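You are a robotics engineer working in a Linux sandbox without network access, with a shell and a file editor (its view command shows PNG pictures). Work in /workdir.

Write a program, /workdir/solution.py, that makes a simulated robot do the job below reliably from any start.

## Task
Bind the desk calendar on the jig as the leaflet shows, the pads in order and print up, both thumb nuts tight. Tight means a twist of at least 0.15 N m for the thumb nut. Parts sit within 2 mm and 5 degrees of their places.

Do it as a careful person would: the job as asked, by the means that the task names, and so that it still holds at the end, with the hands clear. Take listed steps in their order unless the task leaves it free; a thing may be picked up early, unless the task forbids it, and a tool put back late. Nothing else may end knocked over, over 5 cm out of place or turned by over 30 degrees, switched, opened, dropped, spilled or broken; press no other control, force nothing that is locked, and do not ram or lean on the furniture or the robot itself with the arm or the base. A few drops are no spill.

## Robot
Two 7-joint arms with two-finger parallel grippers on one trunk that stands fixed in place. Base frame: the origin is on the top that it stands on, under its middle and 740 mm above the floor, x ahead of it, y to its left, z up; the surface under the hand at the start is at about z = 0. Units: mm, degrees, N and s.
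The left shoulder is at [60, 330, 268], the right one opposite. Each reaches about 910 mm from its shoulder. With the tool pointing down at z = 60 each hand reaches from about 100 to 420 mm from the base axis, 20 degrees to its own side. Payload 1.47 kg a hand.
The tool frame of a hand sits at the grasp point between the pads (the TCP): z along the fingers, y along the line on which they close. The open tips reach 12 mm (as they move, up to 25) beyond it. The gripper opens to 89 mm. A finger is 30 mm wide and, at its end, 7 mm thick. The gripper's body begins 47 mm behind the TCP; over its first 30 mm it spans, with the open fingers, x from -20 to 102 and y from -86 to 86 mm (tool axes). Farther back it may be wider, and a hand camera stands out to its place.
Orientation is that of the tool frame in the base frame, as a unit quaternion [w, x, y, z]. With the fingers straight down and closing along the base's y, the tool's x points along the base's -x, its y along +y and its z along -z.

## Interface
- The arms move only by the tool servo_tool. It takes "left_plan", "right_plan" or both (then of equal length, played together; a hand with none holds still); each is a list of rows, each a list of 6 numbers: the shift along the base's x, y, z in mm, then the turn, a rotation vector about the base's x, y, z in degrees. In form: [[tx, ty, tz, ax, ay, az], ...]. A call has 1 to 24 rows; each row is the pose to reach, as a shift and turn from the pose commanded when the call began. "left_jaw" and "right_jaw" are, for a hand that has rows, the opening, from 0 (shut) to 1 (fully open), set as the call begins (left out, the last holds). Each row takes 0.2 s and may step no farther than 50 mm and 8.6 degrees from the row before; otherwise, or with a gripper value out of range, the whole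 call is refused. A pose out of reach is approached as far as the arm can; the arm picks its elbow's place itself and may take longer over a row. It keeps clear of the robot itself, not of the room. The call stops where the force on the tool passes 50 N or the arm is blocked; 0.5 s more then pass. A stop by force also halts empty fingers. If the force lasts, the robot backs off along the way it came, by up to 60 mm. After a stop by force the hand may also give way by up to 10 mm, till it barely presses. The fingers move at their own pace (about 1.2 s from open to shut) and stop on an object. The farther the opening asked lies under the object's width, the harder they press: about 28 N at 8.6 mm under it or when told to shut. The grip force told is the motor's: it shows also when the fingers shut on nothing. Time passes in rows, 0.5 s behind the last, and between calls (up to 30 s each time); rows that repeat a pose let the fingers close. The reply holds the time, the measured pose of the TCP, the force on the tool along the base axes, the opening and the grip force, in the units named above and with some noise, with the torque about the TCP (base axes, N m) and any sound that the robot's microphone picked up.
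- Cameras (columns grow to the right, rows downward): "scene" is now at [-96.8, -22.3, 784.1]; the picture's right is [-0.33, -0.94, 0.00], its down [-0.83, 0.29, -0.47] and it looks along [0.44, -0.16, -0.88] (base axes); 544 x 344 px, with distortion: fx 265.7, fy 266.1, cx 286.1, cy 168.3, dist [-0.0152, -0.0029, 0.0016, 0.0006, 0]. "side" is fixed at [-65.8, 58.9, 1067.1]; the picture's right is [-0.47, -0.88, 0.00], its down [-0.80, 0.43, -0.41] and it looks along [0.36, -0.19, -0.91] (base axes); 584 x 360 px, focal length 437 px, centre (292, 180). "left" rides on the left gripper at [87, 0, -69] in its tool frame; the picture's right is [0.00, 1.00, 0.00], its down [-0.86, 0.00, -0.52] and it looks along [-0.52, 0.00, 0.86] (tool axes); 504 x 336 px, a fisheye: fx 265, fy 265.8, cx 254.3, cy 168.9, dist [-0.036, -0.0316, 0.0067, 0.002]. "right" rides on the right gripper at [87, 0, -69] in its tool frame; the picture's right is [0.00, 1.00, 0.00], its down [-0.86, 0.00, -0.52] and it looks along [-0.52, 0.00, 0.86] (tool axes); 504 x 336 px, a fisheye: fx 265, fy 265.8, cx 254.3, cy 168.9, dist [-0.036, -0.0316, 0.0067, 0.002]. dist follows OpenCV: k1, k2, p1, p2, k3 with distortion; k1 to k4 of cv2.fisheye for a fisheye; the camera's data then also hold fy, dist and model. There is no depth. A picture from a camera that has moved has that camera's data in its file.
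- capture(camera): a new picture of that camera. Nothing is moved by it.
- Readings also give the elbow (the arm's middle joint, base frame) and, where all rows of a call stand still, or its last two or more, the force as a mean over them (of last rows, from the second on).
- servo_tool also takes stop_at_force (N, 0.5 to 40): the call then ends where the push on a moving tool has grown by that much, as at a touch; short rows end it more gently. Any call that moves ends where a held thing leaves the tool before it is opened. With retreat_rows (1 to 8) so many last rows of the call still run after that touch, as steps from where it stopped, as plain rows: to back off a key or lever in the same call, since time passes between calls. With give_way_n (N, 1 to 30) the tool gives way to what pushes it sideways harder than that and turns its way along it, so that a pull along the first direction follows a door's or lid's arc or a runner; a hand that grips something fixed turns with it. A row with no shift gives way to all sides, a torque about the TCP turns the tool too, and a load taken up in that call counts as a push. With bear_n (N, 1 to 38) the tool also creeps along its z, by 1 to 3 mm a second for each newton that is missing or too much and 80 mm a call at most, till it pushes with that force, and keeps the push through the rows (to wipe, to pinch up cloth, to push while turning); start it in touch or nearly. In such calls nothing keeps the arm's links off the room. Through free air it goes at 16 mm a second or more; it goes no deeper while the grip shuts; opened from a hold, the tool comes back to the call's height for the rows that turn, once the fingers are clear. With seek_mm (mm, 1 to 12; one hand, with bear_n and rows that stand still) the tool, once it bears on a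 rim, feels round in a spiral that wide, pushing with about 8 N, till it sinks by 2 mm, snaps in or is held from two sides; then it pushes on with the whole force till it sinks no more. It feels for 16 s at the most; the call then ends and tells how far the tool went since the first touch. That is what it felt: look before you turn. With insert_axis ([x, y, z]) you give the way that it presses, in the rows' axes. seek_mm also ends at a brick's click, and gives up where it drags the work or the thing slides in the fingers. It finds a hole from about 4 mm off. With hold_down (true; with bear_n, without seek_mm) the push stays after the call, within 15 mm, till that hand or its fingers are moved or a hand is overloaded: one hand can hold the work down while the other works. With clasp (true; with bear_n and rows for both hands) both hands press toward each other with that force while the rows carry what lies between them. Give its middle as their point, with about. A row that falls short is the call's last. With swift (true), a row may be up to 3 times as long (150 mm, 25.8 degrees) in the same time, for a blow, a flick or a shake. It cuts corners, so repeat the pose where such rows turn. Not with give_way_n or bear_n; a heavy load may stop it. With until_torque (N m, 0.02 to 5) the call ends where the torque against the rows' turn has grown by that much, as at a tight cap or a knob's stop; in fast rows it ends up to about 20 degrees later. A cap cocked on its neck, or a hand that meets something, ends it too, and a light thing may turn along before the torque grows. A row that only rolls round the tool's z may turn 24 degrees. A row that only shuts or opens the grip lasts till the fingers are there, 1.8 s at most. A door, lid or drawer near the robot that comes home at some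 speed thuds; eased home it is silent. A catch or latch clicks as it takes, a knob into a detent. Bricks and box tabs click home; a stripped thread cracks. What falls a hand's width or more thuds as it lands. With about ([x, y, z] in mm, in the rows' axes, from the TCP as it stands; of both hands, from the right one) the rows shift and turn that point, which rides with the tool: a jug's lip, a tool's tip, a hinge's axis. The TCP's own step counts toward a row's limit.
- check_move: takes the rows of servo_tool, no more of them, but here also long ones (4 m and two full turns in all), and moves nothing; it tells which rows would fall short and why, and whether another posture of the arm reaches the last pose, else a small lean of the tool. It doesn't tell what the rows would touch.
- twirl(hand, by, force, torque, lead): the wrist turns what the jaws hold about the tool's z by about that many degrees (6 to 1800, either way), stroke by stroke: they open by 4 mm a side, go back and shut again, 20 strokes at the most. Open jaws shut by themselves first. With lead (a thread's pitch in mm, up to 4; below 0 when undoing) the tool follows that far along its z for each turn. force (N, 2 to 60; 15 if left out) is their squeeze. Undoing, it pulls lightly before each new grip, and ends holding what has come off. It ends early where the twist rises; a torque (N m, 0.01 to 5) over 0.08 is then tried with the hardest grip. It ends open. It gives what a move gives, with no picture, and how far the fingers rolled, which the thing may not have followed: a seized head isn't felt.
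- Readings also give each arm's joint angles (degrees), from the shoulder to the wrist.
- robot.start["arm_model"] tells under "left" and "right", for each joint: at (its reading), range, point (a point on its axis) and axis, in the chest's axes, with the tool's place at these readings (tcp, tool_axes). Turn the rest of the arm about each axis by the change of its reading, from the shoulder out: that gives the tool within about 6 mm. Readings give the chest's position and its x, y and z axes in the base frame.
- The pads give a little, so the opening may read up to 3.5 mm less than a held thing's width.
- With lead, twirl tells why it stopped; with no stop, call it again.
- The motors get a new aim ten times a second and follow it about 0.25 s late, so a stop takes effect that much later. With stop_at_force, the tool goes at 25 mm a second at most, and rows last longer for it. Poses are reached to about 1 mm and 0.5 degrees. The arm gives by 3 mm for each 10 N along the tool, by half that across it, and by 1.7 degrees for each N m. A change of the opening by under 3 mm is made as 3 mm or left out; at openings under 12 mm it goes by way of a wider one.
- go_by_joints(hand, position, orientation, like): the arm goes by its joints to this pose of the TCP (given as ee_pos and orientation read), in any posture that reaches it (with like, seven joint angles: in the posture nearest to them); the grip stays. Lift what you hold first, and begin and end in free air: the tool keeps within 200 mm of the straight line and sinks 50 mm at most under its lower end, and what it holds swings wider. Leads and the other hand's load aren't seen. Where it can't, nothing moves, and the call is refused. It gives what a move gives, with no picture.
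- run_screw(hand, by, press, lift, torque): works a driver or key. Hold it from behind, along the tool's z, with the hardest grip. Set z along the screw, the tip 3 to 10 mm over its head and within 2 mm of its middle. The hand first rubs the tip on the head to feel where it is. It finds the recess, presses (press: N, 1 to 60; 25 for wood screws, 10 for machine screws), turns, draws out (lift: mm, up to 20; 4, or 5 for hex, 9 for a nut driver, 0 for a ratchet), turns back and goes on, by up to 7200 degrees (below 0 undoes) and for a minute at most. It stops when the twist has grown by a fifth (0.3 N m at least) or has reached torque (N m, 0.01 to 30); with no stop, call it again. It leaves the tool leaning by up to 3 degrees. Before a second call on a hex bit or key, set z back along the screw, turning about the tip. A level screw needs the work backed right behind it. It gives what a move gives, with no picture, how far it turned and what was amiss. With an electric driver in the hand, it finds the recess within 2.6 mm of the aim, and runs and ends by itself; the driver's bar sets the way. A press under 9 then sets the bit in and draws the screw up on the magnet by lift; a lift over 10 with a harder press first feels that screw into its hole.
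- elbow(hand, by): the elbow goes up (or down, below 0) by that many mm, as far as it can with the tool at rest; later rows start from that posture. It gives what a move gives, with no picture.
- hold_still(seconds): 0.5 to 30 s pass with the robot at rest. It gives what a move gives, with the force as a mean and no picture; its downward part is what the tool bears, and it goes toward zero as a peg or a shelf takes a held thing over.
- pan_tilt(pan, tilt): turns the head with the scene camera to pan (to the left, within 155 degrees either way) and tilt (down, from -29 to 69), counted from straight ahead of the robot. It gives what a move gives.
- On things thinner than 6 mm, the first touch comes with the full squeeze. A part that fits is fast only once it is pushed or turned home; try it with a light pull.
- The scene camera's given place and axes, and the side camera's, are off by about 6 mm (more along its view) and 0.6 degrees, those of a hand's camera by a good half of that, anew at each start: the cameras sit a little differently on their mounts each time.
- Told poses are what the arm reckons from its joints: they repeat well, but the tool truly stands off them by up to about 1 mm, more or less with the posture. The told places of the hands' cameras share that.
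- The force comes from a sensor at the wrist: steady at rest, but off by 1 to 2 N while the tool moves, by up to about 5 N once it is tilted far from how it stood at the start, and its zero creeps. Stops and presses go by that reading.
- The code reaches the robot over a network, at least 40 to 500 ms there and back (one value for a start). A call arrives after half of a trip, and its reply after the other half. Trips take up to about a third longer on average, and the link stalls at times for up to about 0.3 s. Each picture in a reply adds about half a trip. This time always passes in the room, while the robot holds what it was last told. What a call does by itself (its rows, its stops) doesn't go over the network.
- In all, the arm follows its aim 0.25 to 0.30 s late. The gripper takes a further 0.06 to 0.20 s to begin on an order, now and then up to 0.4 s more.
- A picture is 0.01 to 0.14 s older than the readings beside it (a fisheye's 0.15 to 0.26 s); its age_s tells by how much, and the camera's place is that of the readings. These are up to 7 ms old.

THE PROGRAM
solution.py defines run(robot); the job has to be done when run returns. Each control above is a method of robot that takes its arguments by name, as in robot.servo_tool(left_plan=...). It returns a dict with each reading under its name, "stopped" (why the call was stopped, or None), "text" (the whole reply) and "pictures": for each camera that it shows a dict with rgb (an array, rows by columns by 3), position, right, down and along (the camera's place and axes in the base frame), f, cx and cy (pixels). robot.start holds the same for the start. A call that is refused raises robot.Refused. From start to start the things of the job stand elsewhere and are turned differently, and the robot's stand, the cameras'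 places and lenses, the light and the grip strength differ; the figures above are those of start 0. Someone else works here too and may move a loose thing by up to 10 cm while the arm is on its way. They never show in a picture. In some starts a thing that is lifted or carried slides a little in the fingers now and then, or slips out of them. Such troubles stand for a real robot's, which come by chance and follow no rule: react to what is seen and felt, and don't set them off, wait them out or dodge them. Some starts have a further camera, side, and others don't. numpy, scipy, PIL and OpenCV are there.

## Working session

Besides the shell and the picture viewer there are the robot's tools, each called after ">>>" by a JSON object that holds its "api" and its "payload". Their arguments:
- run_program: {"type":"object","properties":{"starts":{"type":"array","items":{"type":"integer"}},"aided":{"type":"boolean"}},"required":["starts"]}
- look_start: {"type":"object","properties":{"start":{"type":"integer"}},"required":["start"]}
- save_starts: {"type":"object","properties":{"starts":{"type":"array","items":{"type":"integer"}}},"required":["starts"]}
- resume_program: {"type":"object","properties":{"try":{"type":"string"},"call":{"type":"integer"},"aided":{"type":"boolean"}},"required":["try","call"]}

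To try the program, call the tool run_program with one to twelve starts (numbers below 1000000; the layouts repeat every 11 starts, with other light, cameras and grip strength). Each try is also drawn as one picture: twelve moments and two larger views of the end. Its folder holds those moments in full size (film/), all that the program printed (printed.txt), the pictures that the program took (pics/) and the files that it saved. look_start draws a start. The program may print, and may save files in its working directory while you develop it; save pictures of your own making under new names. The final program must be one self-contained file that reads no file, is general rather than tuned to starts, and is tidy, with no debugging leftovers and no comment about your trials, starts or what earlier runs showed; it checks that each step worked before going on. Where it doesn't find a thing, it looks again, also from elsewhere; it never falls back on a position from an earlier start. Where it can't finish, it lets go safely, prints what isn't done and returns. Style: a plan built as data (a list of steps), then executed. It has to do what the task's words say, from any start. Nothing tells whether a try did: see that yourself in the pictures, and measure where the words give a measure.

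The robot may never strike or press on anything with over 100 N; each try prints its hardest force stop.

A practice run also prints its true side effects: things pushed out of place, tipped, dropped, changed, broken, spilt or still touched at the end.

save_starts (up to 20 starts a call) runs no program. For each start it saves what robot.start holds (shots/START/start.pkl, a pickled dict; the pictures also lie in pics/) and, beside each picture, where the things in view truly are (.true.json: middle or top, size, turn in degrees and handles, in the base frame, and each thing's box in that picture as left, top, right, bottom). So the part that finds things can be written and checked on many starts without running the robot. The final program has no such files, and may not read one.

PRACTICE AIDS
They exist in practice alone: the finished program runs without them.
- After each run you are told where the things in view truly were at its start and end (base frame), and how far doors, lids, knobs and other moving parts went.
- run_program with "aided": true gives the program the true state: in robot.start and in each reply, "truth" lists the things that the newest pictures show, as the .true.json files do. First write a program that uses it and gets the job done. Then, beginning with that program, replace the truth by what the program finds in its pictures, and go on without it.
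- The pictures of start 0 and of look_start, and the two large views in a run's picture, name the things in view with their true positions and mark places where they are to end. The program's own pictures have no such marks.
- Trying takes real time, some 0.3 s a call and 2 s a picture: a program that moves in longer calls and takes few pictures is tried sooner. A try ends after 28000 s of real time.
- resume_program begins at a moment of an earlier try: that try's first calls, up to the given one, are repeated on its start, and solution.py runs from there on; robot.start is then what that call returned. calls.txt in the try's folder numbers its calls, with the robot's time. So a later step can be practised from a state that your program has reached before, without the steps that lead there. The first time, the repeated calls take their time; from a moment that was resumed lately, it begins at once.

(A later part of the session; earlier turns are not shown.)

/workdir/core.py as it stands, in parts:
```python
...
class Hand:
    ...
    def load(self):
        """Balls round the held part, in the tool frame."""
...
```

```bash
cd /workdir && python3 - <<'P'
import pickle,numpy as np,cv2
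np.set_printoptions(precision=3,suppress=True)
st=pickle.load(open('/tmp/col.pkl','rb'))
im=np.full((420,1260,3),255,np.uint8)
col={'header bar':(0,0,0),'back board':(120,120,120),'orange pad':(0,120,255),'yellow pad':(0,200,200),'pink pad':(255,0,255)}
for n,a in st.items():
    a=np.array(a); A=np.c_[np.ones(len(a)),a[:,2]-np.median(a[:,2])]
    ok=a[:,2]<(-0.45 if n=='header bar' else 9)
    k=np.linalg.lstsq(A[ok],a[ok,:2],rcond=None)[0]; print(n,np.median(a[:,2]).round(2),k.ravel(),(a[ok,:2]-A[ok]@k).std(0))
    if n in col:
        for r in a:
            for j,(x,y) in enumerate(((r[2],r[0]),(r[2],r[1]),(r[2],r[4]*2))):
                cv2.circle(im,(int(j*420+(x+1.1)*270),int(210-y*650)),2,col[n],-1)
cv2.imwrite('/tmp/m.png',im)
P
```

```text
header bar -0.71 [ 0.096  0.031 -0.098  0.172] [0.019 0.033]
back board -0.21 [ 0.054 -0.03  -0.106  0.119] [0.01 0.01]
blue pad -0.07 [-0.371  0.477 -0.094  0.078] [0.011 0.013]
orange pad -0.27 [ 0.179 -0.157 -0.141  0.092] [0.014 0.015]
green cover -0.36 [-0.534  0.012 -0.065  0.136] [0.013 0.011]
yellow pad 0.17 [-0.083 -0.2   -0.118  0.12 ] [0.009 0.01 ]
pink pad 0.04 [ 0.024  0.254 -0.125  0.112] [0.011 0.014]
```

View /tmp/m.png

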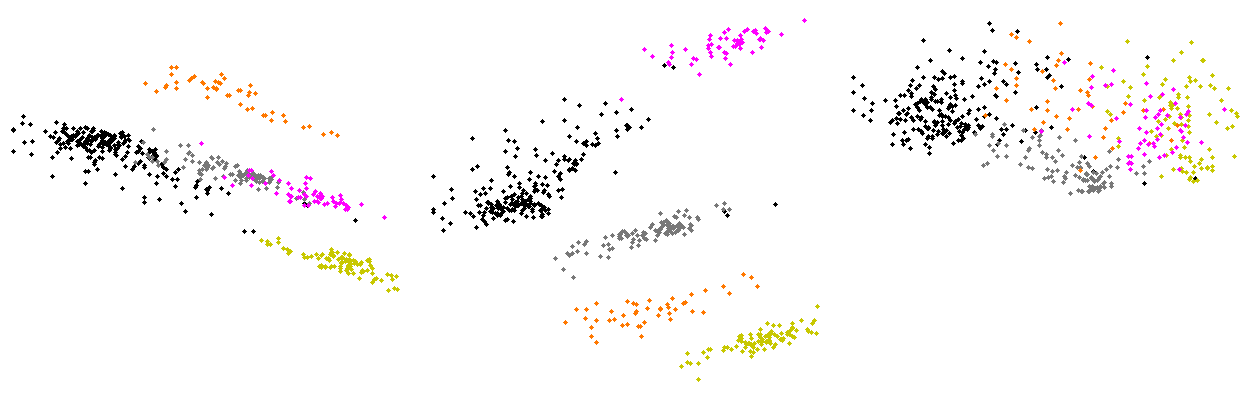

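```bash
cd /workdir && ls && wc -l src/*.py && cat src/1_base.py src/2_arm.py
```

```text
build.sh
camlib.py
core.py
dev.sh
dev_job.py
dev_nut.py
dev_nut2.py
dev_steps.py
dev_survey.py
dev_thread.py
devcommon.py
devlib.py
emu.py
exp.py
fitdev.py
g1.py
g2.py
g3.py
kin.py
lg.sh
montage.py
out.sh
pics
runs
shots
solution.py
src
start0
sub.py
t1.py
t10.py
t11.py
t12.py
t13.py
t14.py
t15.py
t2.py
t3.py
t4.py
t5.py
t6.py
t7.py
t8.py
t9.py
tile.py
vw.py
  142 src/1_base.py
  160 src/2_arm.py
  112 src/3_view.py
  314 src/4_find.py
  164 src/5_hand.py
  138 src/6_space.py
  110 src/7a_grips.py
  211 src/7b_look.py
  173 src/8_job.py
   12 src/9_run.py
 1536 total
"""Binds the desk calendar on the jig, as its leaflet shows.

Both hand cameras are calibrated on the jig, the desk is searched for the parts, and the
steps of PLAN are then carried out one by one. Units are mm, degrees, N and N m. A pose is a
4 x 4 matrix; a part's own frame lies in the middle of its underside.
"""
import copy
import itertools
from dataclasses import dataclass

import cv2
import numpy as np
from scipy.optimize import least_squares
from scipy.spatial.transform import Rotation

# The leaflet's steps: the part, and for posts and nuts the pocket of the jig that it goes to.
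PLAN = [
    ("binding post", 0),
    ("binding post", 1),
    ("back board", None),
    ("orange pad", None),
    ("yellow pad", None),
    ("pink pad", None),
    ("blue pad", None),
    ("green cover", None),
    ("header bar", None),
    ("thumb nut", 0),
    ("thumb nut", 1),
]


@dataclass(frozen=True)
class Sheet:
    """A flat part with two holes. Its y runs along it, its x toward the holes."""
    size: tuple
    hole_x: float


CARD, PAD = Sheet((56, 150, 3), 18), Sheet((56, 150, 6), 18)
SHEETS = {"back board": CARD, "orange pad": PAD, "yellow pad": PAD, "pink pad": PAD, "blue pad": PAD,
          "green cover": CARD, "header bar": Sheet((18, 150, 9), 0)}
BRASS = ("binding post", "thumb nut")
# Colours as the logarithms of red over green, of blue over green and of green, less the wood's.
COLOURS = {
    "back board": (0.05, -0.02, -0.15),
    "orange pad": (0.15, -0.11, -0.03),
    "yellow pad": (-0.1, -0.18, 0.22),
    "pink pad": (0.02, 0.27, 0.12),
    "blue pad": (-0.37, 0.47, -0.1),
    "green cover": (-0.53, 0.02, -0.35),
    "header bar": (0.09, 0.06, -0.68),
    "jig": (-0.1, 0.15, 0.2),
    "leaflet": (-0.22, 0.25, 0.35),
}
HOLE_Y, HOLE_RADIUS = 45.0, 3.6
JIG_SIZE = (52.0, 170.0, 30.0)
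POCKET_X, POCKET_SIDE, POCKET_DEPTH = 14.0, 15.0, 4.0
POST_LENGTH, POST_RADIUS, POST_HEAD, POST_HEAD_HEIGHT = 50.0, 3.0, 14.0, 3.0
NUT_RADIUS, NUT_HEIGHT, COLLAR_RADIUS, COLLAR_HEIGHT = 11.4, 14.0, 5.0, 6.0
RAIL_HEIGHT = 17.0
LEAFLET_WIDTH, LEAFLET_HEIGHT, LEAFLET_LEAN = 420.0, 306.0, 30.0
FULL_OPENING, FINGER_WIDTH = 89.0, 30.0
TCP_IN_CAMERA = (0.0, 38.2, 104.4)
TIGHTENING_TORQUE, THREAD_PITCH = 0.25, 1.0
TRAVEL_HEIGHT = 150.0
LEAST_EASE = 0.1
TRIES = 10
POCKET_YS = (HOLE_Y, -HOLE_Y)
POST_TOP = JIG_SIZE[2] - POCKET_DEPTH + POST_LENGTH
SYMMETRY = {"binding post": 90.0, "thumb nut": 1e-6, "header bar": 180.0}
EDGE = 0.05
WOOD = (0.25, -0.29)
COLOUR_SPREAD = (0.09, 0.11, 0.5)


class Trouble(Exception):
    """Something that was tried did not work; it may be tried again."""


# ---------------------------------------------------------------- poses

def shift(x=0.0, y=0.0, z=0.0):
    pose = np.eye(4)
    pose[:3, 3] = x, y, z
    return pose


def turn(x=0.0, y=0.0, z=0.0):
    """The turn by a rotation vector."""
    pose = np.eye(4)
    pose[:3, :3] = cv2.Rodrigues(np.radians([x, y, z], dtype=float))[0]
    return pose


def level(x, y, z, yaw=0.0):
    return shift(x, y, z) @ turn(z=yaw)


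def inverse(pose):
    return np.linalg.inv(pose)


def carry(pose, points):
    return np.asarray(points, float) @ pose[:3, :3].T + pose[:3, 3]


def difference(start, goal):
    """The shift and the rotation vector, along the base axes, that lead from start to goal."""
    rotation = Rotation.from_matrix(goal[:3, :3] @ start[:3, :3].T)
    return np.r_[goal[:3, 3] - start[:3, 3], rotation.as_rotvec(degrees=True)]


def nudged(pose, step):
    """The pose after a step as difference gives it."""
    moved = turn(*step[3:]) @ pose
    moved[:3, 3] = pose[:3, 3] + step[:3]
    return moved


def yaw_of(pose):
    return np.degrees(np.arctan2(-pose[0, 1], pose[1, 1]))


def tilt_of(pose):
    return np.degrees(np.arccos(np.clip(pose[2, 2], -1, 1)))


def wrapped(angle, period=360.0):
    return (angle + period / 2) % period - period / 2


def apart(a, b):
    """How far apart two poses are, seen from above."""
    return float(np.hypot(*(a[:2, 3] - b[:2, 3])))


def unit(vectors):
    return vectors / (np.linalg.norm(vectors, axis=-1, keepdims=True) + 1e-9)


DOWN = turn(y=180)


# ---------------------------------------------------------------- the robot's shape

# Balls round the upright arm: link, then forward, outward and up from the shoulder, and radius.
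ARM_BALLS = np.array([
    (0, 0, 0, -250, 60), (0, 0, 0, -195, 50), (0, 0, 0, -140, 50),
    (1, 0, 0, -70, 50), (1, 0, -10, 0, 52),
    (2, 0, -72, 0, 50), (2, 0, -62, 60, 46), (2, 0, -35, 120, 46), (2, 0, 0, 175, 48),
    (3, 0, 0, 235, 48), (3, 45, 0, 290, 50), (3, 52, 45, 293, 48),
    (4, 52, 78, 293, 46), (4, 15, 90, 330, 32), (4, -25, 76, 368, 46), (4, -25, 38, 368, 46),
    (4, -25, 0, 368, 48), (4, -25, 0, 420, 46), (4, -25, 0, 470, 46),
    (5, -25, 8, 505, 42), (5, -25, 52, 545, 30), (5, -25, 76, 590, 26), (5, -25, 58, 635, 44),
    (6, -25, 0, 635, 46), (6, -101, 0, 600, 43), (6, -101, 0, 645, 43), (6, -101, 0, 700, 43),
], float)
# Balls round the gripper's body and its camera, in the tool frame.
PALM_BALLS = np.array([
    (0, 0, -140, 40), (0, 18, -110, 36), (0, -18, -110, 36), (0, 0, -67, 20), (0, 25, -67, 20),
    (0, -25, -67, 20), (85, 0, -68, 24), (66, 0, -100, 16), (48, 0, -125, 16),
], float)
# Balls round one finger: across it, outward from its pad, back from its tip, and radius.
FINGER_BALLS = np.array(
    [(x, r, back, r) for x in (-12, -4, 4, 12) for back, r in ((3, 3.5), (10, 4), (18, 4.5), (26, 5))]
    + [(x, out, back, r) for x in (-8, 8) for out, back, r in ((9, 36, 9), (13, 47, 11), (28, 61, 14))],
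    float)
# Balls round the mast between the arms, and round the neck and the head that it bears.
MAST_BALLS = np.array([(30, 0, 10, 42)] + [(0, 0, z, 42) for z in range(0, 330, 40)], float)
HEAD_BALLS = np.array([(-60, 0, z, 60) for z in range(360, 900, 70)], float)


def tip_depth(opening):
    """How far the fingertips reach beyond the TCP; they close along an arc."""
    return float(np.sqrt(55.5 ** 2 - ((opening - 17) / 2) ** 2) - 30.4)


def gripper_balls(opening):
    x, out, back, radius = FINGER_BALLS.T
    fingers = [np.c_[x, side * (opening / 2 + out), tip_depth(opening) - back, radius] for side in (1, -1)]
    return np.vstack([PALM_BALLS] + fingers)


class Arm:
    """One arm's kinematics, from the model that the robot tells."""

    def __init__(self, side, start):
        model = start["arm_model"][side]
        self.outward = 1.0 if side == "left" else -1.0
        self.limits = np.array(model["range"], float)
        self.points = np.array(model["point"], float) + start["chest position"]
        self.axes = unit(np.array(model["axis"], float))
        self.tool = shift(*np.add(model["tcp"], start["chest position"]))
        self.tool[:3, :3] = Rotation.from_matrix(np.array(model["tool_axes"]).T).as_matrix()
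        upright = self.links(-np.array(model["at"], float))[0]
        self.points, self.axes = self.joint_lines(upright)
        self.tool = upright[7] @ self.tool
        self.shoulder = self.points[0]

    def links(self, postures):
        """For each posture, how the base and the seven links have moved from upright."""
        angles = np.radians(np.atleast_2d(postures))[:, :, None, None]
        cross = np.cross(np.eye(3), self.axes[:, None])
        joints = np.tile(np.eye(4), (len(angles), 7, 1, 1))
        joints[..., :3, :3] += np.sin(angles) * cross + (1 - np.cos(angles)) * (cross @ cross)
        joints[..., :3, 3] = self.points - np.einsum("njab,jb->nja", joints[..., :3, :3], self.points)
        links = np.tile(np.eye(4), (len(angles), 8, 1, 1))
        for j in range(7):
            links[:, j + 1] = links[:, j] @ joints[:, j]
        return links

    def joint_lines(self, links):
        rotations = links[:7, :3, :3]
        points = np.einsum("jab,jb->ja", rotations, self.points) + links[:7, :3, 3]
        return points, np.einsum("jab,jb->ja", rotations, self.axes)

    def tool_at(self, posture):
        return self.links(posture)[0, 7] @ self.tool

    def solve(self, goal, swivel=0.0):
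        """The elbow-up posture that reaches goal with the third joint at swivel, or None."""
        reach = goal[:3, 3] - self.shoulder
        bearing = -self.outward * np.degrees(np.arctan2(reach[1], reach[0]))
        bend = np.interp(np.hypot(*reach[:2]), (200, 450, 650, 750), (175, 130, 75, 45))
        lean = 0.6 * (145 - bend)
        posture = np.array([bearing - swivel, lean * np.cos(np.radians(swivel)), swivel, bend, 0,
                            180 - lean - bend, 0])
        seen = self.tool_at(posture)
        roll = np.degrees(np.arctan2(goal[:3, 0] @ seen[:3, 1], goal[:3, 0] @ seen[:3, 0]))
        posture[6] = -self.outward * roll
        posture = self.follow(posture, goal, (0, 1, 3, 4, 5, 6))
        if posture is not None:
            posture[6] = wrapped(posture[6])
        return posture

    def follow(self, posture, goal, joints=range(7)):
        """Where the least motion of these joints takes the arm to reach goal, or None."""
        posture, joints = np.array(posture, float), list(joints)
        for _ in range(30):
            links = self.links(posture)[0]
            tool = links[7] @ self.tool
            error = difference(tool, goal)
            if np.abs(error).max() < 0.02:
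                return posture
            points, axes = self.joint_lines(links)
            jacobian = np.c_[np.cross(axes, tool[:3, 3] - points) / 300, axes].T[:, joints]
            error[:3] = np.degrees(error[:3] / 300)
            step = jacobian.T @ np.linalg.solve(jacobian @ jacobian.T + 1e-4 * np.eye(6), error)
            posture[joints] += step * min(1.0, 20 / np.abs(step).max())
        return None

    def comfort(self, posture):
        """Degrees left to the nearest joint limit, to a straight elbow or to a straight wrist."""
        room = np.minimum(posture - self.limits[:, 0], self.limits[:, 1] - posture)
        room[3] = min(3 * room[3], posture[3] - 35)
        room[5] = min(room[5], posture[5] - 5)
        room[6] -= 8
        return float(room.min())

    def balls(self, postures, opening, load=None):
        """Centres (posture, ball, xyz) and radii: the arm's, then the gripper's, then its load's."""
        links = self.links(postures)
        own = links[:, ARM_BALLS[:, 0].astype(int)]
        upright = self.shoulder + ARM_BALLS[:, 1:4] * (1, self.outward, 1)
        arm = np.einsum("nkab,kb->nka", own[..., :3, :3], upright) + own[..., :3, 3]
        rest = gripper_balls(opening) if load is None else np.vstack([gripper_balls(opening), load])
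        tools = links[:, 7] @ self.tool
        hand = np.einsum("nab,kb->nka", tools[:, :3, :3], rest[:, :3]) + tools[:, None, :3, 3]
        return np.concatenate([arm, hand], axis=1), np.r_[ARM_BALLS[:, 4], rest[:, 3]]


def box(pose, x, y, z):
    """A box that spans these ranges in the frame of pose."""
    spans = np.array([x, y, z], float)
    return inverse(pose @ shift(*spans.mean(axis=1))), (spans[:, 1] - spans[:, 0]) / 2


def gap_to_boxes(centres, radii, boxes):
    into, half = (np.array(column)[:, None] for column in zip(*boxes))
    outside = np.abs(centres @ into[..., :3, :3].swapaxes(-1, -2) + into[..., None, :3, 3]) - half[:, None]
    distance = np.linalg.norm(np.maximum(outside, 0), axis=-1) + np.minimum(outside.max(axis=-1), 0)
    return (distance - radii).min()


def gap_between(centres, radii, other_centres, other_radii):
    distance = np.linalg.norm(centres[..., :, None, :] - other_centres[..., None, :, :], axis=-1)
    return (distance - radii[:, None] - other_radii).min()


def room_boxes(jig):
    """The walls and the shelves round the desk that the jig is bolted to."""
    wide, high = (-2000, 2000), (-100, 2000)
    return [
        box(jig, wide, (645, 900), high),
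        box(jig, wide, (-800, -505), high),
        box(jig, (405, 700), wide, high),
        box(jig, (235, 700), wide, (530, 2000)),
        box(jig @ shift(235, 0, 530) @ turn(y=35), (0, 400), wide, (0, 100)),
    ]


def leaflet_box(leaflet):
    return box(leaflet @ turn(y=LEAFLET_LEAN), (0, 130), (-LEAFLET_WIDTH / 2, LEAFLET_WIDTH / 2), (0, LEAFLET_HEIGHT))
```

```bash
cd /workdir && cat src/3_view.py src/4_find.py
```

```text
# ---------------------------------------------------------------- pictures

class View:
    """One picture with its camera. mount corrects the camera's told place, in its own axes."""

    def __init__(self, picture, robot_balls, leaflet=None, mount=(0.0,) * 6):
        axes = np.array([picture["right"], picture["down"], picture["along"]]).T
        self.told = shift(*picture["position"])
        self.told[:3, :3] = Rotation.from_matrix(axes).as_matrix()
        self.camera = self.told @ small_motion(mount)
        self.focal = np.array([picture["f"], picture.get("fy", picture["f"])])
        self.centre = np.array([picture["cx"], picture["cy"]])
        self.fisheye = picture.get("model") == "fisheye"
        self.lens = np.array(picture.get("dist", np.zeros(5)), float)
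        height, width = picture["rgb"].shape[:2]
        pixels = np.stack(np.meshgrid(np.arange(1.5, width, 4), np.arange(1.5, height, 4)), axis=-1)
        rays = self.rays(pixels)
        free = self.free_of(rays, *robot_balls)
        if leaflet is not None:
            free &= self.beside(rays, leaflet)
        if self.fisheye:
            free &= np.linalg.norm(pixels - self.centre, axis=-1) < 0.98 * self.focal[0]
        self.free = cv2.resize(np.float32(free), (width, height), interpolation=cv2.INTER_NEAREST)
        tone = np.log(np.float32(picture["rgb"]) + 6)
        colour = np.dstack([tone[..., 0] - tone[..., 1], tone[..., 2] - tone[..., 1], tone[..., 1]])
        coarse = cv2.resize(colour, free.shape[::-1], interpolation=cv2.INTER_AREA)
        self.colour = colour - np.float32(wood_among(coarse[free & (rays[..., 2] < -0.5)]))
        self.balanced = np.exp(self.colour[..., 2:] + np.insert(self.colour[..., :2], 1, 0, axis=-1))
        self.brass = self.balanced @ np.float32([0.5, 0.5, -1])

    def free_of(self, rays, centres, radii):
        """Which rays pass all these balls."""
        offsets = centres - self.camera[:3, 3]
        distances = np.linalg.norm(offsets, axis=1)
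        ahead = distances > radii + 10
        grazing = np.sqrt(1 - (radii[ahead] / distances[ahead]) ** 2)
        hit = (rays @ unit(offsets[ahead]).T > grazing).any(axis=-1)
        return cv2.dilate(np.uint8(hit), np.ones((3, 3))) == 0

    def beside(self, rays, leaflet):
        """Which rays miss the leaflet, whose drawings look like the parts."""
        into = inverse(leaflet @ turn(y=LEAFLET_LEAN))
        eye, rays = carry(into, self.camera[:3, 3]), rays @ into[:3, :3].T
        depth = -eye[0] / np.where(rays[..., 0] == 0, 1e-9, rays[..., 0])
        across, up = eye[1] + depth * rays[..., 1], eye[2] + depth * rays[..., 2]
        return (depth < 0) | (np.abs(across) > LEAFLET_WIDTH / 2) | (up < 10) | (up > LEAFLET_HEIGHT)

    def project(self, points, camera=None):
        seen = carry(inverse(self.camera if camera is None else camera), points)
        x, y, z = seen[..., 0], seen[..., 1], seen[..., 2]
        if self.fisheye:
            radius = np.hypot(x, y) + 1e-9
            angle = np.minimum(np.arctan2(radius, z), 1.3)
            scale = angle * np.polyval([*self.lens[::-1], 1], angle ** 2) / radius
            x, y = x * scale, y * scale
        else:
            k1, k2, p1, p2, k3 = self.lens
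            x, y = x / np.maximum(z, 1), y / np.maximum(z, 1)
            r2 = np.minimum(x * x + y * y, 4)
            scale = np.polyval([k3, k2, k1, 1], r2)
            x, y = (x * scale + 2 * p1 * x * y + p2 * (r2 + 2 * x * x),
                    y * scale + 2 * p2 * x * y + p1 * (r2 + 2 * y * y))
        return np.stack([x, y], axis=-1) * self.focal + self.centre

    def rays(self, pixels):
        plain = ((np.asarray(pixels, float) - self.centre) / self.focal).reshape(-1, 1, 2)
        undistort = cv2.fisheye.undistortPoints if self.fisheye else cv2.undistortPoints
        straight = undistort(plain, np.eye(3), self.lens).reshape(np.shape(pixels))
        return unit(np.insert(straight, 2, 1.0, axis=-1)) @ self.camera[:3, :3].T

    def on_level(self, pixels, z):
        """The points at height z that these pixels show."""
        rays, eye = self.rays(pixels), self.camera[:3, 3]
        return eye + rays * (z - eye[2]) / np.minimum(rays[..., 2:], -0.02)

    def grain(self, point):
        """How many mm a pixel spans at this point."""
        return np.linalg.norm(point - self.camera[:3, 3]) / self.focal[0]

    def shows(self, points):
        """The share of these points that lie in the picture, with no part of the robot before them."""
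        return float(np.mean(sample(self.free, self.project(np.atleast_2d(points))) > 0.5))

    def likeness(self, name):
        """For each pixel, from 0 to 1, how much it has this thing's colour. Walnut has the desk's
        hue, but in any shade it is darker and bluer."""
        offset = (self.colour - np.float32(COLOURS[name])) / np.float32(COLOUR_SPREAD)
        if name == "header bar":
            return np.exp(-0.1 * offset[..., 0] ** 4) * np.clip(self.colour @ np.float32([0, 1.6, -0.8]), 0, 1)
        return np.exp(-0.5 * (offset ** 2).sum(axis=-1))


def small_motion(step):
    return shift(*step[:3]) @ turn(*step[3:])


def sample(image, pixels, order=cv2.INTER_LINEAR):
    """The image's values at these pixels; zero outside it."""
    places = np.float32(pixels).reshape(len(pixels), -1, 2)
    return cv2.remap(image, places, None, order).reshape(pixels.shape[:-1] + image.shape[2:])


def wood_among(colours):
    """The colour of the desk's wood: the commonest one near that of wood in white light."""
    wood = np.array([*WOOD, 5.0])
    for width in (0.16, 0.1, 0.07, 0.05):
        near = colours[np.linalg.norm(colours[:, :2] - wood[:2], axis=1) < width]
        if len(near) > 50:
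            wood = np.median(near, axis=0)
    return wood


# ---------------------------------------------------------------- finding things in a picture

def rectangle(width, length, z, x=0.0, y=0.0):
    return np.array([(x + a * width / 2, y + b * length / 2, z) for a, b in ((-1, -1), (1, -1), (1, 1), (-1, 1))])


def ring(radius, z, x=0.0, y=0.0):
    angles = np.radians(np.arange(0, 360, 10))
    return np.c_[x + radius * np.cos(angles), y + radius * np.sin(angles), np.full(len(angles), z)]


def shape_of(name):
    """The convex bodies whose outline shows this thing, and the openings in its top."""
    if name == "jig":
        return [rectangle(*JIG_SIZE)], [rectangle(POCKET_SIDE, POCKET_SIDE, JIG_SIZE[2], POCKET_X, y)
                                        for y in (-HOLE_Y, HOLE_Y)]
    if name == "binding post":
        head = [rectangle(POST_HEAD, POST_HEAD, z) for z in (0, POST_HEAD_HEIGHT)]
        shaft = [ring(POST_RADIUS, POST_HEAD_HEIGHT), ring(POST_RADIUS, POST_LENGTH - 9),
                 ring(POST_RADIUS - 1, POST_LENGTH)]
        return [np.vstack(head), np.vstack(shaft)], []
    if name == "thumb nut":
        collar = [ring(COLLAR_RADIUS, z) for z in (0, COLLAR_HEIGHT)]
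        return [np.vstack(collar), np.vstack([ring(NUT_RADIUS, z) for z in (COLLAR_HEIGHT, NUT_HEIGHT)])], []
    sheet = SHEETS[name]
    body = np.vstack([rectangle(*sheet.size[:2], z) for z in (sheet.size[2], 0)])
    return [body], [ring(HOLE_RADIUS, sheet.size[2], sheet.hole_x, y) for y in (-HOLE_Y, HOLE_Y)]


SHAPES = {name: shape_of(name) for name in ["jig", "binding post", "thumb nut", *SHEETS]}


def outline(view, name, pose, top_only=False):
    """Points on the thing's visible edges in its own frame, with their outward directions in the
    picture, and whether each lies on an opening."""
    def flat(points):
        seen = carry(inverse(view.camera) @ pose, points)
        return seen[:, :2] / np.maximum(seen[:, 2:], 1)

    bodies, openings = SHAPES[name]
    bodies = [bodies[0][:4]] if top_only else bodies
    hulls = [body[cv2.convexHull(np.float32(flat(body)), returnPoints=False)[:, 0]] for body in bodies + openings]
    found = []
    for index, hull in enumerate(hulls):
        sides = np.roll(hull, -1, axis=0) - hull
        pixels = view.project(carry(pose, np.vstack([hull, hull[:1]])))
        run = np.r_[0, np.cumsum(np.linalg.norm(np.diff(pixels, axis=0), axis=1) + 1e-6)]
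        count = int(np.clip(run[-1] / 2, 12, 140))
        along = np.interp((np.arange(count) + 0.5) * run[-1] / count, run, np.arange(len(run)))
        side = along.astype(int)
        points = hull[side] + sides[side] * (along - side)[:, None]
        ahead = unit(view.project(carry(pose, points + 0.1 * unit(sides[side]))) - view.project(carry(pose, points)))
        opening = index >= len(bodies)
        keep = np.ones(count, bool)
        for other in hulls[:len(bodies)]:
            if other is not hull and not opening:
                border = np.float32(flat(other))
                keep &= [cv2.pointPolygonTest(border, tuple(point), False) < 0 for point in flat(points)]
        outward = ahead[:, ::-1] * ((-1, 1) if opening else (1, -1))
        found.append((points[keep], outward[keep], np.full(keep.sum(), opening)))
    return [np.concatenate(column) for column in zip(*found)]


def edges_near(view, image, pixels, outward, reach):
    """The edge within reach of each pixel: how far outward it lies, and how strong it is. In an
    image of one channel, only a fall counts as an edge."""
    steps = np.arange(-reach - 1, reach + 1.01, 0.25)
    line = pixels[:, None] + steps[:, None] * outward[:, None]
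    across = (outward[:, ::-1] * (1, -1))[:, None]
    profile = sum(sample(image, line + k * across, cv2.INTER_CUBIC) for k in (-1, 0, 1)) / 3
    fall = profile[:, :-6] - profile[:, 6:]
    strength = fall if image.ndim == 2 else np.linalg.norm(fall, axis=2)
    steps = steps[3:-3]
    peak = np.clip((strength * np.exp(-0.5 * (steps / reach) ** 2)).argmax(axis=1), 1, len(steps) - 2)
    before, at, after = (strength[np.arange(len(pixels)), peak + k] for k in (-1, 0, 1))
    offset = steps[peak] + 0.25 * np.clip(0.5 * (before - after) / np.minimum(before - 2 * at + after, -1e-6), -1, 1)
    return offset, np.where(np.abs(offset) < reach, at, 0)


@dataclass
class Sighting:
    """A thing's pose as fitted to a picture, and the edges that bear it out."""
    name: str
    pose: np.ndarray
    grain: float        # mm to a pixel
    miss: float         # how many pixels the edges lie off, on average
    shown: float        # the share of its outline that the picture shows
    support: float      # the share of that where an edge lies as it should
    openings: float     # the same for the openings in its top
    points: np.ndarray
    pixels: np.ndarray
    outward: np.ndarray


def fit(view, name, pose, freedom, reach):
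    """Lays the thing's outline on the picture's edges within reach mm of it. freedom tells, along
    and round its own axes, how far from pose it may well be. A sheet's sides stand out from what
    is behind them in one light and from its top in another, so both outlines are tried."""
    return min((fit_outline(view, name, pose, freedom, reach, top_only)
                for top_only in ((True, False) if name in SHEETS else (False,))), key=lambda seen: seen.miss)


def fit_outline(view, name, pose, freedom, reach, top_only):
    freedom = np.array(freedom, float)
    rough, fine = (view.brass, view.brass) if name in BRASS else (view.likeness(name), view.balanced)
    values = np.zeros(6)
    widest = max(3.0, reach / view.grain(pose[:3, 3]))
    for span in (*np.geomspace(widest, 2.0, 2 + int(np.log2(widest))), 1.5):
        now = pose @ small_motion(values * freedom)
        points, outward, opening = outline(view, name, now, top_only)
        pixels = view.project(carry(now, points))
        shown = sample(view.free, pixels) > 0.5
        offset, strength = edges_near(view, rough if span > 3.5 else fine, pixels, outward, span)
        used = shown & (strength > EDGE)
        pixels += offset[:, None] * outward

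        def misses(values):
            placed = carry(pose @ small_motion(values * freedom), points)
            return ((view.project(placed) - pixels) * outward).sum(axis=1)

        scale = max(0.3, span / 4)
        for _ in range(6):
            miss = misses(values)
            slope = np.array([misses(values + 1e-3 * step) - miss for step in np.eye(6)]).T / 1e-3
            weighted = slope.T * used / (scale ** 2 + miss ** 2) / 4
            values -= np.linalg.solve(weighted @ slope + np.eye(6), weighted @ miss + values)
    miss = np.where(used, np.abs(misses(values)), 1.5)
    good, pose = shown & (miss < 0.9), pose @ small_motion(values * freedom)
    support, openings = (good[part].sum() / max(shown[part].sum(), 1) for part in (~opening, opening))
    return Sighting(name, pose, view.grain(pose[:3, 3]), (miss[shown].sum() + 1) / (shown.sum() + 1),
                    shown[~opening].mean(), support, openings, points[good], pixels[good], outward[good])


def best_places(view, name, z, inside, around, region, cell, yaws, count=3):
    """The level poses in region (x, y, reach) where the top view at height z shows this thing's
    colour inside a shape, another one around it and an edge between them; the best come first."""
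    x, y, reach = region
    local = np.arange(-260, 261, cell)
    radius = max(np.hypot(*np.meshgrid(local, local))[around(*np.meshgrid(local, local))]) // cell + 1
    local = np.arange(-radius, radius + 1) * cell
    steps = np.arange(-(reach // cell) - radius, reach // cell + radius + 1) * cell
    pixels = view.project(np.stack(np.meshgrid(x + steps, y + steps, z, indexing="ij"), axis=-1)[:, :, 0])
    free = sample(view.free, pixels)
    like = (sample(view.likeness(name), pixels) - 0.5) * free
    rim = cv2.morphologyEx(sample(view.balanced, pixels), cv2.MORPH_GRADIENT, np.ones((3, 3))).max(axis=2)
    rim = np.minimum(rim / 0.2, 1) * free
    scores = []
    for yaw in np.radians(yaws):
        u = local[:, None] * np.cos(yaw) + local * np.sin(yaw)
        v = local * np.cos(yaw) - local[:, None] * np.sin(yaw)
        within, outside = np.float32(inside(u, v)), np.float32(around(u, v) & ~inside(u, v))
        border = cv2.dilate(within, np.ones((3, 3))) * outside
        core = cv2.erode(within, np.ones((5, 5)))
        score = cv2.filter2D(like, -1, within / within.sum() - outside / outside.sum())
        score += 0.3 * cv2.filter2D(rim, -1, border / border.sum() - 0.5 * core / core.sum())
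        scores.append(score[int(radius):-int(radius), int(radius):-int(radius)])
    scores, steps, places = np.array(scores), steps[int(radius):-int(radius)], []
    for _ in range(count):
        k, i, j = np.unravel_index(scores.argmax(), scores.shape)
        places.append((scores[k, i, j], level(x + steps[i], y + steps[j], z, yaws[k])))
        scores[:, np.hypot(steps[:, None] - steps[i], steps - steps[j]) < 30] = -1
    return places


def coloured_as(view, seen):
    """The name of the colour that the top of this flat thing is most like."""
    top = SHAPES[seen.name][0][0]
    grid = np.stack(np.meshgrid(np.linspace(-0.7, 0.7, 7), np.linspace(-0.9, 0.9, 21), 1), axis=-1).reshape(-1, 3)
    pixels = view.project(carry(seen.pose, grid * top.max(axis=0)))
    colours = sample(view.colour, pixels)[sample(view.free, pixels) > 0.5]
    if len(colours) < 20:
        return None
    colour = np.median(colours, axis=0)
    return min(COLOURS, key=lambda name: np.linalg.norm((colour - COLOURS[name]) / COLOUR_SPREAD))


def find_flat(view, name, z, region, cell=2.5):
    """A sighting of the jig or of a sheet that lies in region with its underside near z, or None."""
    width, length, height = JIG_SIZE if name == "jig" else SHEETS[name].size
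    places = best_places(view, name, z + height,
                         lambda u, v: (np.abs(u) <= width / 2) & (np.abs(v) <= length / 2),
                         lambda u, v: (np.abs(u) <= width / 2 + 10) & (np.abs(v) <= length / 2 + 10),
                         region, cell, np.arange(-90, 90, 4))
    freedom = (10, 10, 5, 0, 0, 10)
    sightings = [fit(view, name, place @ level(0, 0, -height, way), freedom, 2 * cell)
                 for score, place in places if score > 0.15 for way in (0, 180)]
    support, openings, grain = {"jig": (0.6, -1, 9), "header bar": (0.7, 0.65, 1.45)}.get(name, (0.8, 0.7, 1.45))
    sightings = [seen for seen in sightings if seen.shown > 0.5 and seen.support > support
                 and seen.openings > openings and seen.grain < grain and coloured_as(view, seen) == name]
    return max(sightings, key=lambda seen: seen.support + seen.openings, default=None)


def rested(view, seen):
    """The sighting of a sheet, set down on the desk or on the rails if it lies about that high."""
    for floor in (0.0, RAIL_HEIGHT):
        if abs(seen.pose[2, 3] - floor) < 7:
            top = carry(seen.pose, [(0, 0, SHEETS[seen.name].size[2])])
            place = view.on_level(view.project(top), top[0, 2] - seen.pose[2, 3] + floor)[0]
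            return fit(view, seen.name, level(*place[:2], floor, yaw_of(seen.pose)), (5, 5, 0.3, 0, 0, 3), 2.0)
    return seen


def find_leaflet(view, jig):
    """The pose of the middle of the leaflet's lower edge, or None."""
    half = LEAFLET_WIDTH / 2
    (score, pose), = best_places(
        view, "leaflet", 8.0, lambda u, v: (u >= 0) & (u <= 36) & (np.abs(v) <= half),
        lambda u, v: (u >= -12) & (u <= 36) & (np.abs(v) <= half + 30),
        (jig[0, 3] + 200, jig[1, 3] + 80, 240), 4.0, np.arange(-20, 21, 2), 1)
    return pose @ shift(z=-8) if score > 0.35 else None


def rests_of(name, upright):
    """The ways in which a brass part may stand or lie on a level top."""
    if upright:
        return [turn(z=yaw) for yaw in ((0,) if name == "thumb nut" else range(0, 90, 15))]
    slope = np.degrees(np.arctan2(POST_HEAD / 2 - POST_RADIUS, POST_LENGTH - 9 - POST_HEAD_HEIGHT))
    lying = shift(z=NUT_RADIUS) @ turn(y=90) if name == "thumb nut" else shift(z=POST_HEAD / 2) @ turn(y=90 + slope)
    return [turn(z=yaw) @ lying for yaw in range(0, 360, 10)]


def silhouette(view, name, pose, corner, size):
    """The pixels that the thing covers in a window of the picture."""
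    mask = np.zeros(size[::-1], np.uint8)
    for body in SHAPES[name][0]:
        if name not in BRASS:
            rim = np.linspace(body, body[:, None], 10).reshape(-1, 3)
            body = np.vstack([rim, rim * (1, 1, 0)])
        hull = cv2.convexHull(np.int32(np.round(8 * (view.project(carry(pose, body)) - corner))))
        cv2.fillConvexPoly(mask, hull, 1, shift=3)
    return mask


def without(view, things):
    """The view with these things, each a name and a pose, counted as hiding what is behind them."""
    rest = copy.copy(view)
    for name, pose in things:
        mask = silhouette(view, name, pose, np.zeros(2), view.free.shape[::-1])
        rest.free = rest.free * (1 - cv2.dilate(mask, np.ones((9, 9))))
    return rest


def brass_blobs(view):
    """Each patch of brass in the picture, as the corner of a window and the mask within it."""
    blue = cv2.GaussianBlur(view.colour[..., 1], (0, 0), 0.7)
    near = cv2.dilate(np.uint8(blue < -0.4), np.ones((7, 7))) > 0
    mask = near & ((blue < -0.28) & (view.brass > 0.06) | (view.brass > 0.16)) & (view.free > 0.5)
    mask = cv2.morphologyEx(np.uint8(mask), cv2.MORPH_CLOSE, np.ones((3, 3)))
    for contour in cv2.findContours(mask, cv2.RETR_EXTERNAL, cv2.CHAIN_APPROX_NONE)[0]:
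        x, y, width, height = cv2.boundingRect(contour)
        margin = max(width, height)
        corner = np.array([x - margin, y - margin])
        blob, hull = np.zeros((2, height + 2 * margin, width + 2 * margin), np.uint8)
        cv2.drawContours(blob, [contour - corner], 0, 1, cv2.FILLED)
        cv2.fillConvexPoly(hull, cv2.convexHull(contour - corner), 1)
        if blob.sum() >= 25:
            window = np.stack(np.meshgrid(*map(np.arange, blob.shape[::-1])), axis=-1) + corner
            glint = sample(view.colour[..., 2], window) > 0.3
            yield corner, blob | hull & glint


def middle_of(mask):
    return np.argwhere(mask).mean(axis=0)[::-1]


def laid_on(view, name, rest, floor, corner, blob):
    """The pose in which the part, resting so, covers the blob, and how well it does."""
    middle = (0, 0, 0.4 * POST_LENGTH if name == "binding post" else 0.7 * NUT_HEIGHT)
    height = floor + carry(rest, middle)[2]
    pose = shift(*view.on_level([corner + middle_of(blob)], height)[0] - carry(rest, middle)) @ rest
    for _ in range(2):
        mask = silhouette(view, name, pose, corner, blob.shape[::-1])
        if mask.any():
            now, then = view.on_level([corner + middle_of(mask), corner + middle_of(blob)], height)
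            pose = shift(*then - now) @ pose
    mask = silhouette(view, name, pose, corner, blob.shape[::-1])
    return (mask & blob).sum() / (mask | blob).sum(), name, pose


def find_brass(view, floor=0.0):
    """Sightings of the posts and nuts that rest on a top at this height, and the places of brass
    that could not be made out."""
    found, doubts = [], []
    for corner, blob in brass_blobs(view):
        place = view.on_level([corner + middle_of(blob)], floor + 10)[0]
        grain = view.grain(place)
        if grain > 2.2 or not 100 < blob.sum() * grain ** 2 < 2000:
            continue
        for upright, least, coarsest in ((True, 0.7, 1.6), (False, 0.8, 0.9)):
            if grain > coarsest:
                continue
            matches = [laid_on(view, name, rest, floor, corner, blob)
                       for name in BRASS for rest in rests_of(name, upright)]
            matches = sorted(matches, key=lambda match: -match[0])[:4]
            sightings = [fit(view, name, pose, level_freedom(name, pose), 2.0)
                         for overlap, name, pose in matches if overlap > max(0.5, matches[0][0] - 0.15)]
            seen = min(sightings, key=lambda seen: seen.miss, default=None)
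            if seen and seen.support > least and seen.shown > 0.9:
                found.append(seen)
                break
        else:
            doubts.append(place)
    return found, doubts


def level_freedom(name, pose):
    """How a part that rests on a level top can be off, in its own frame."""
    if name in SHEETS:
        return 5, 5, 0.5, 0.5, 0.5, 3
    if tilt_of(pose) > 45:
        return 0.5, 5, 5, 10, 0, 0
    return 5, 5, 0.5, 0, 0, 0 if name == "thumb nut" else 15
```

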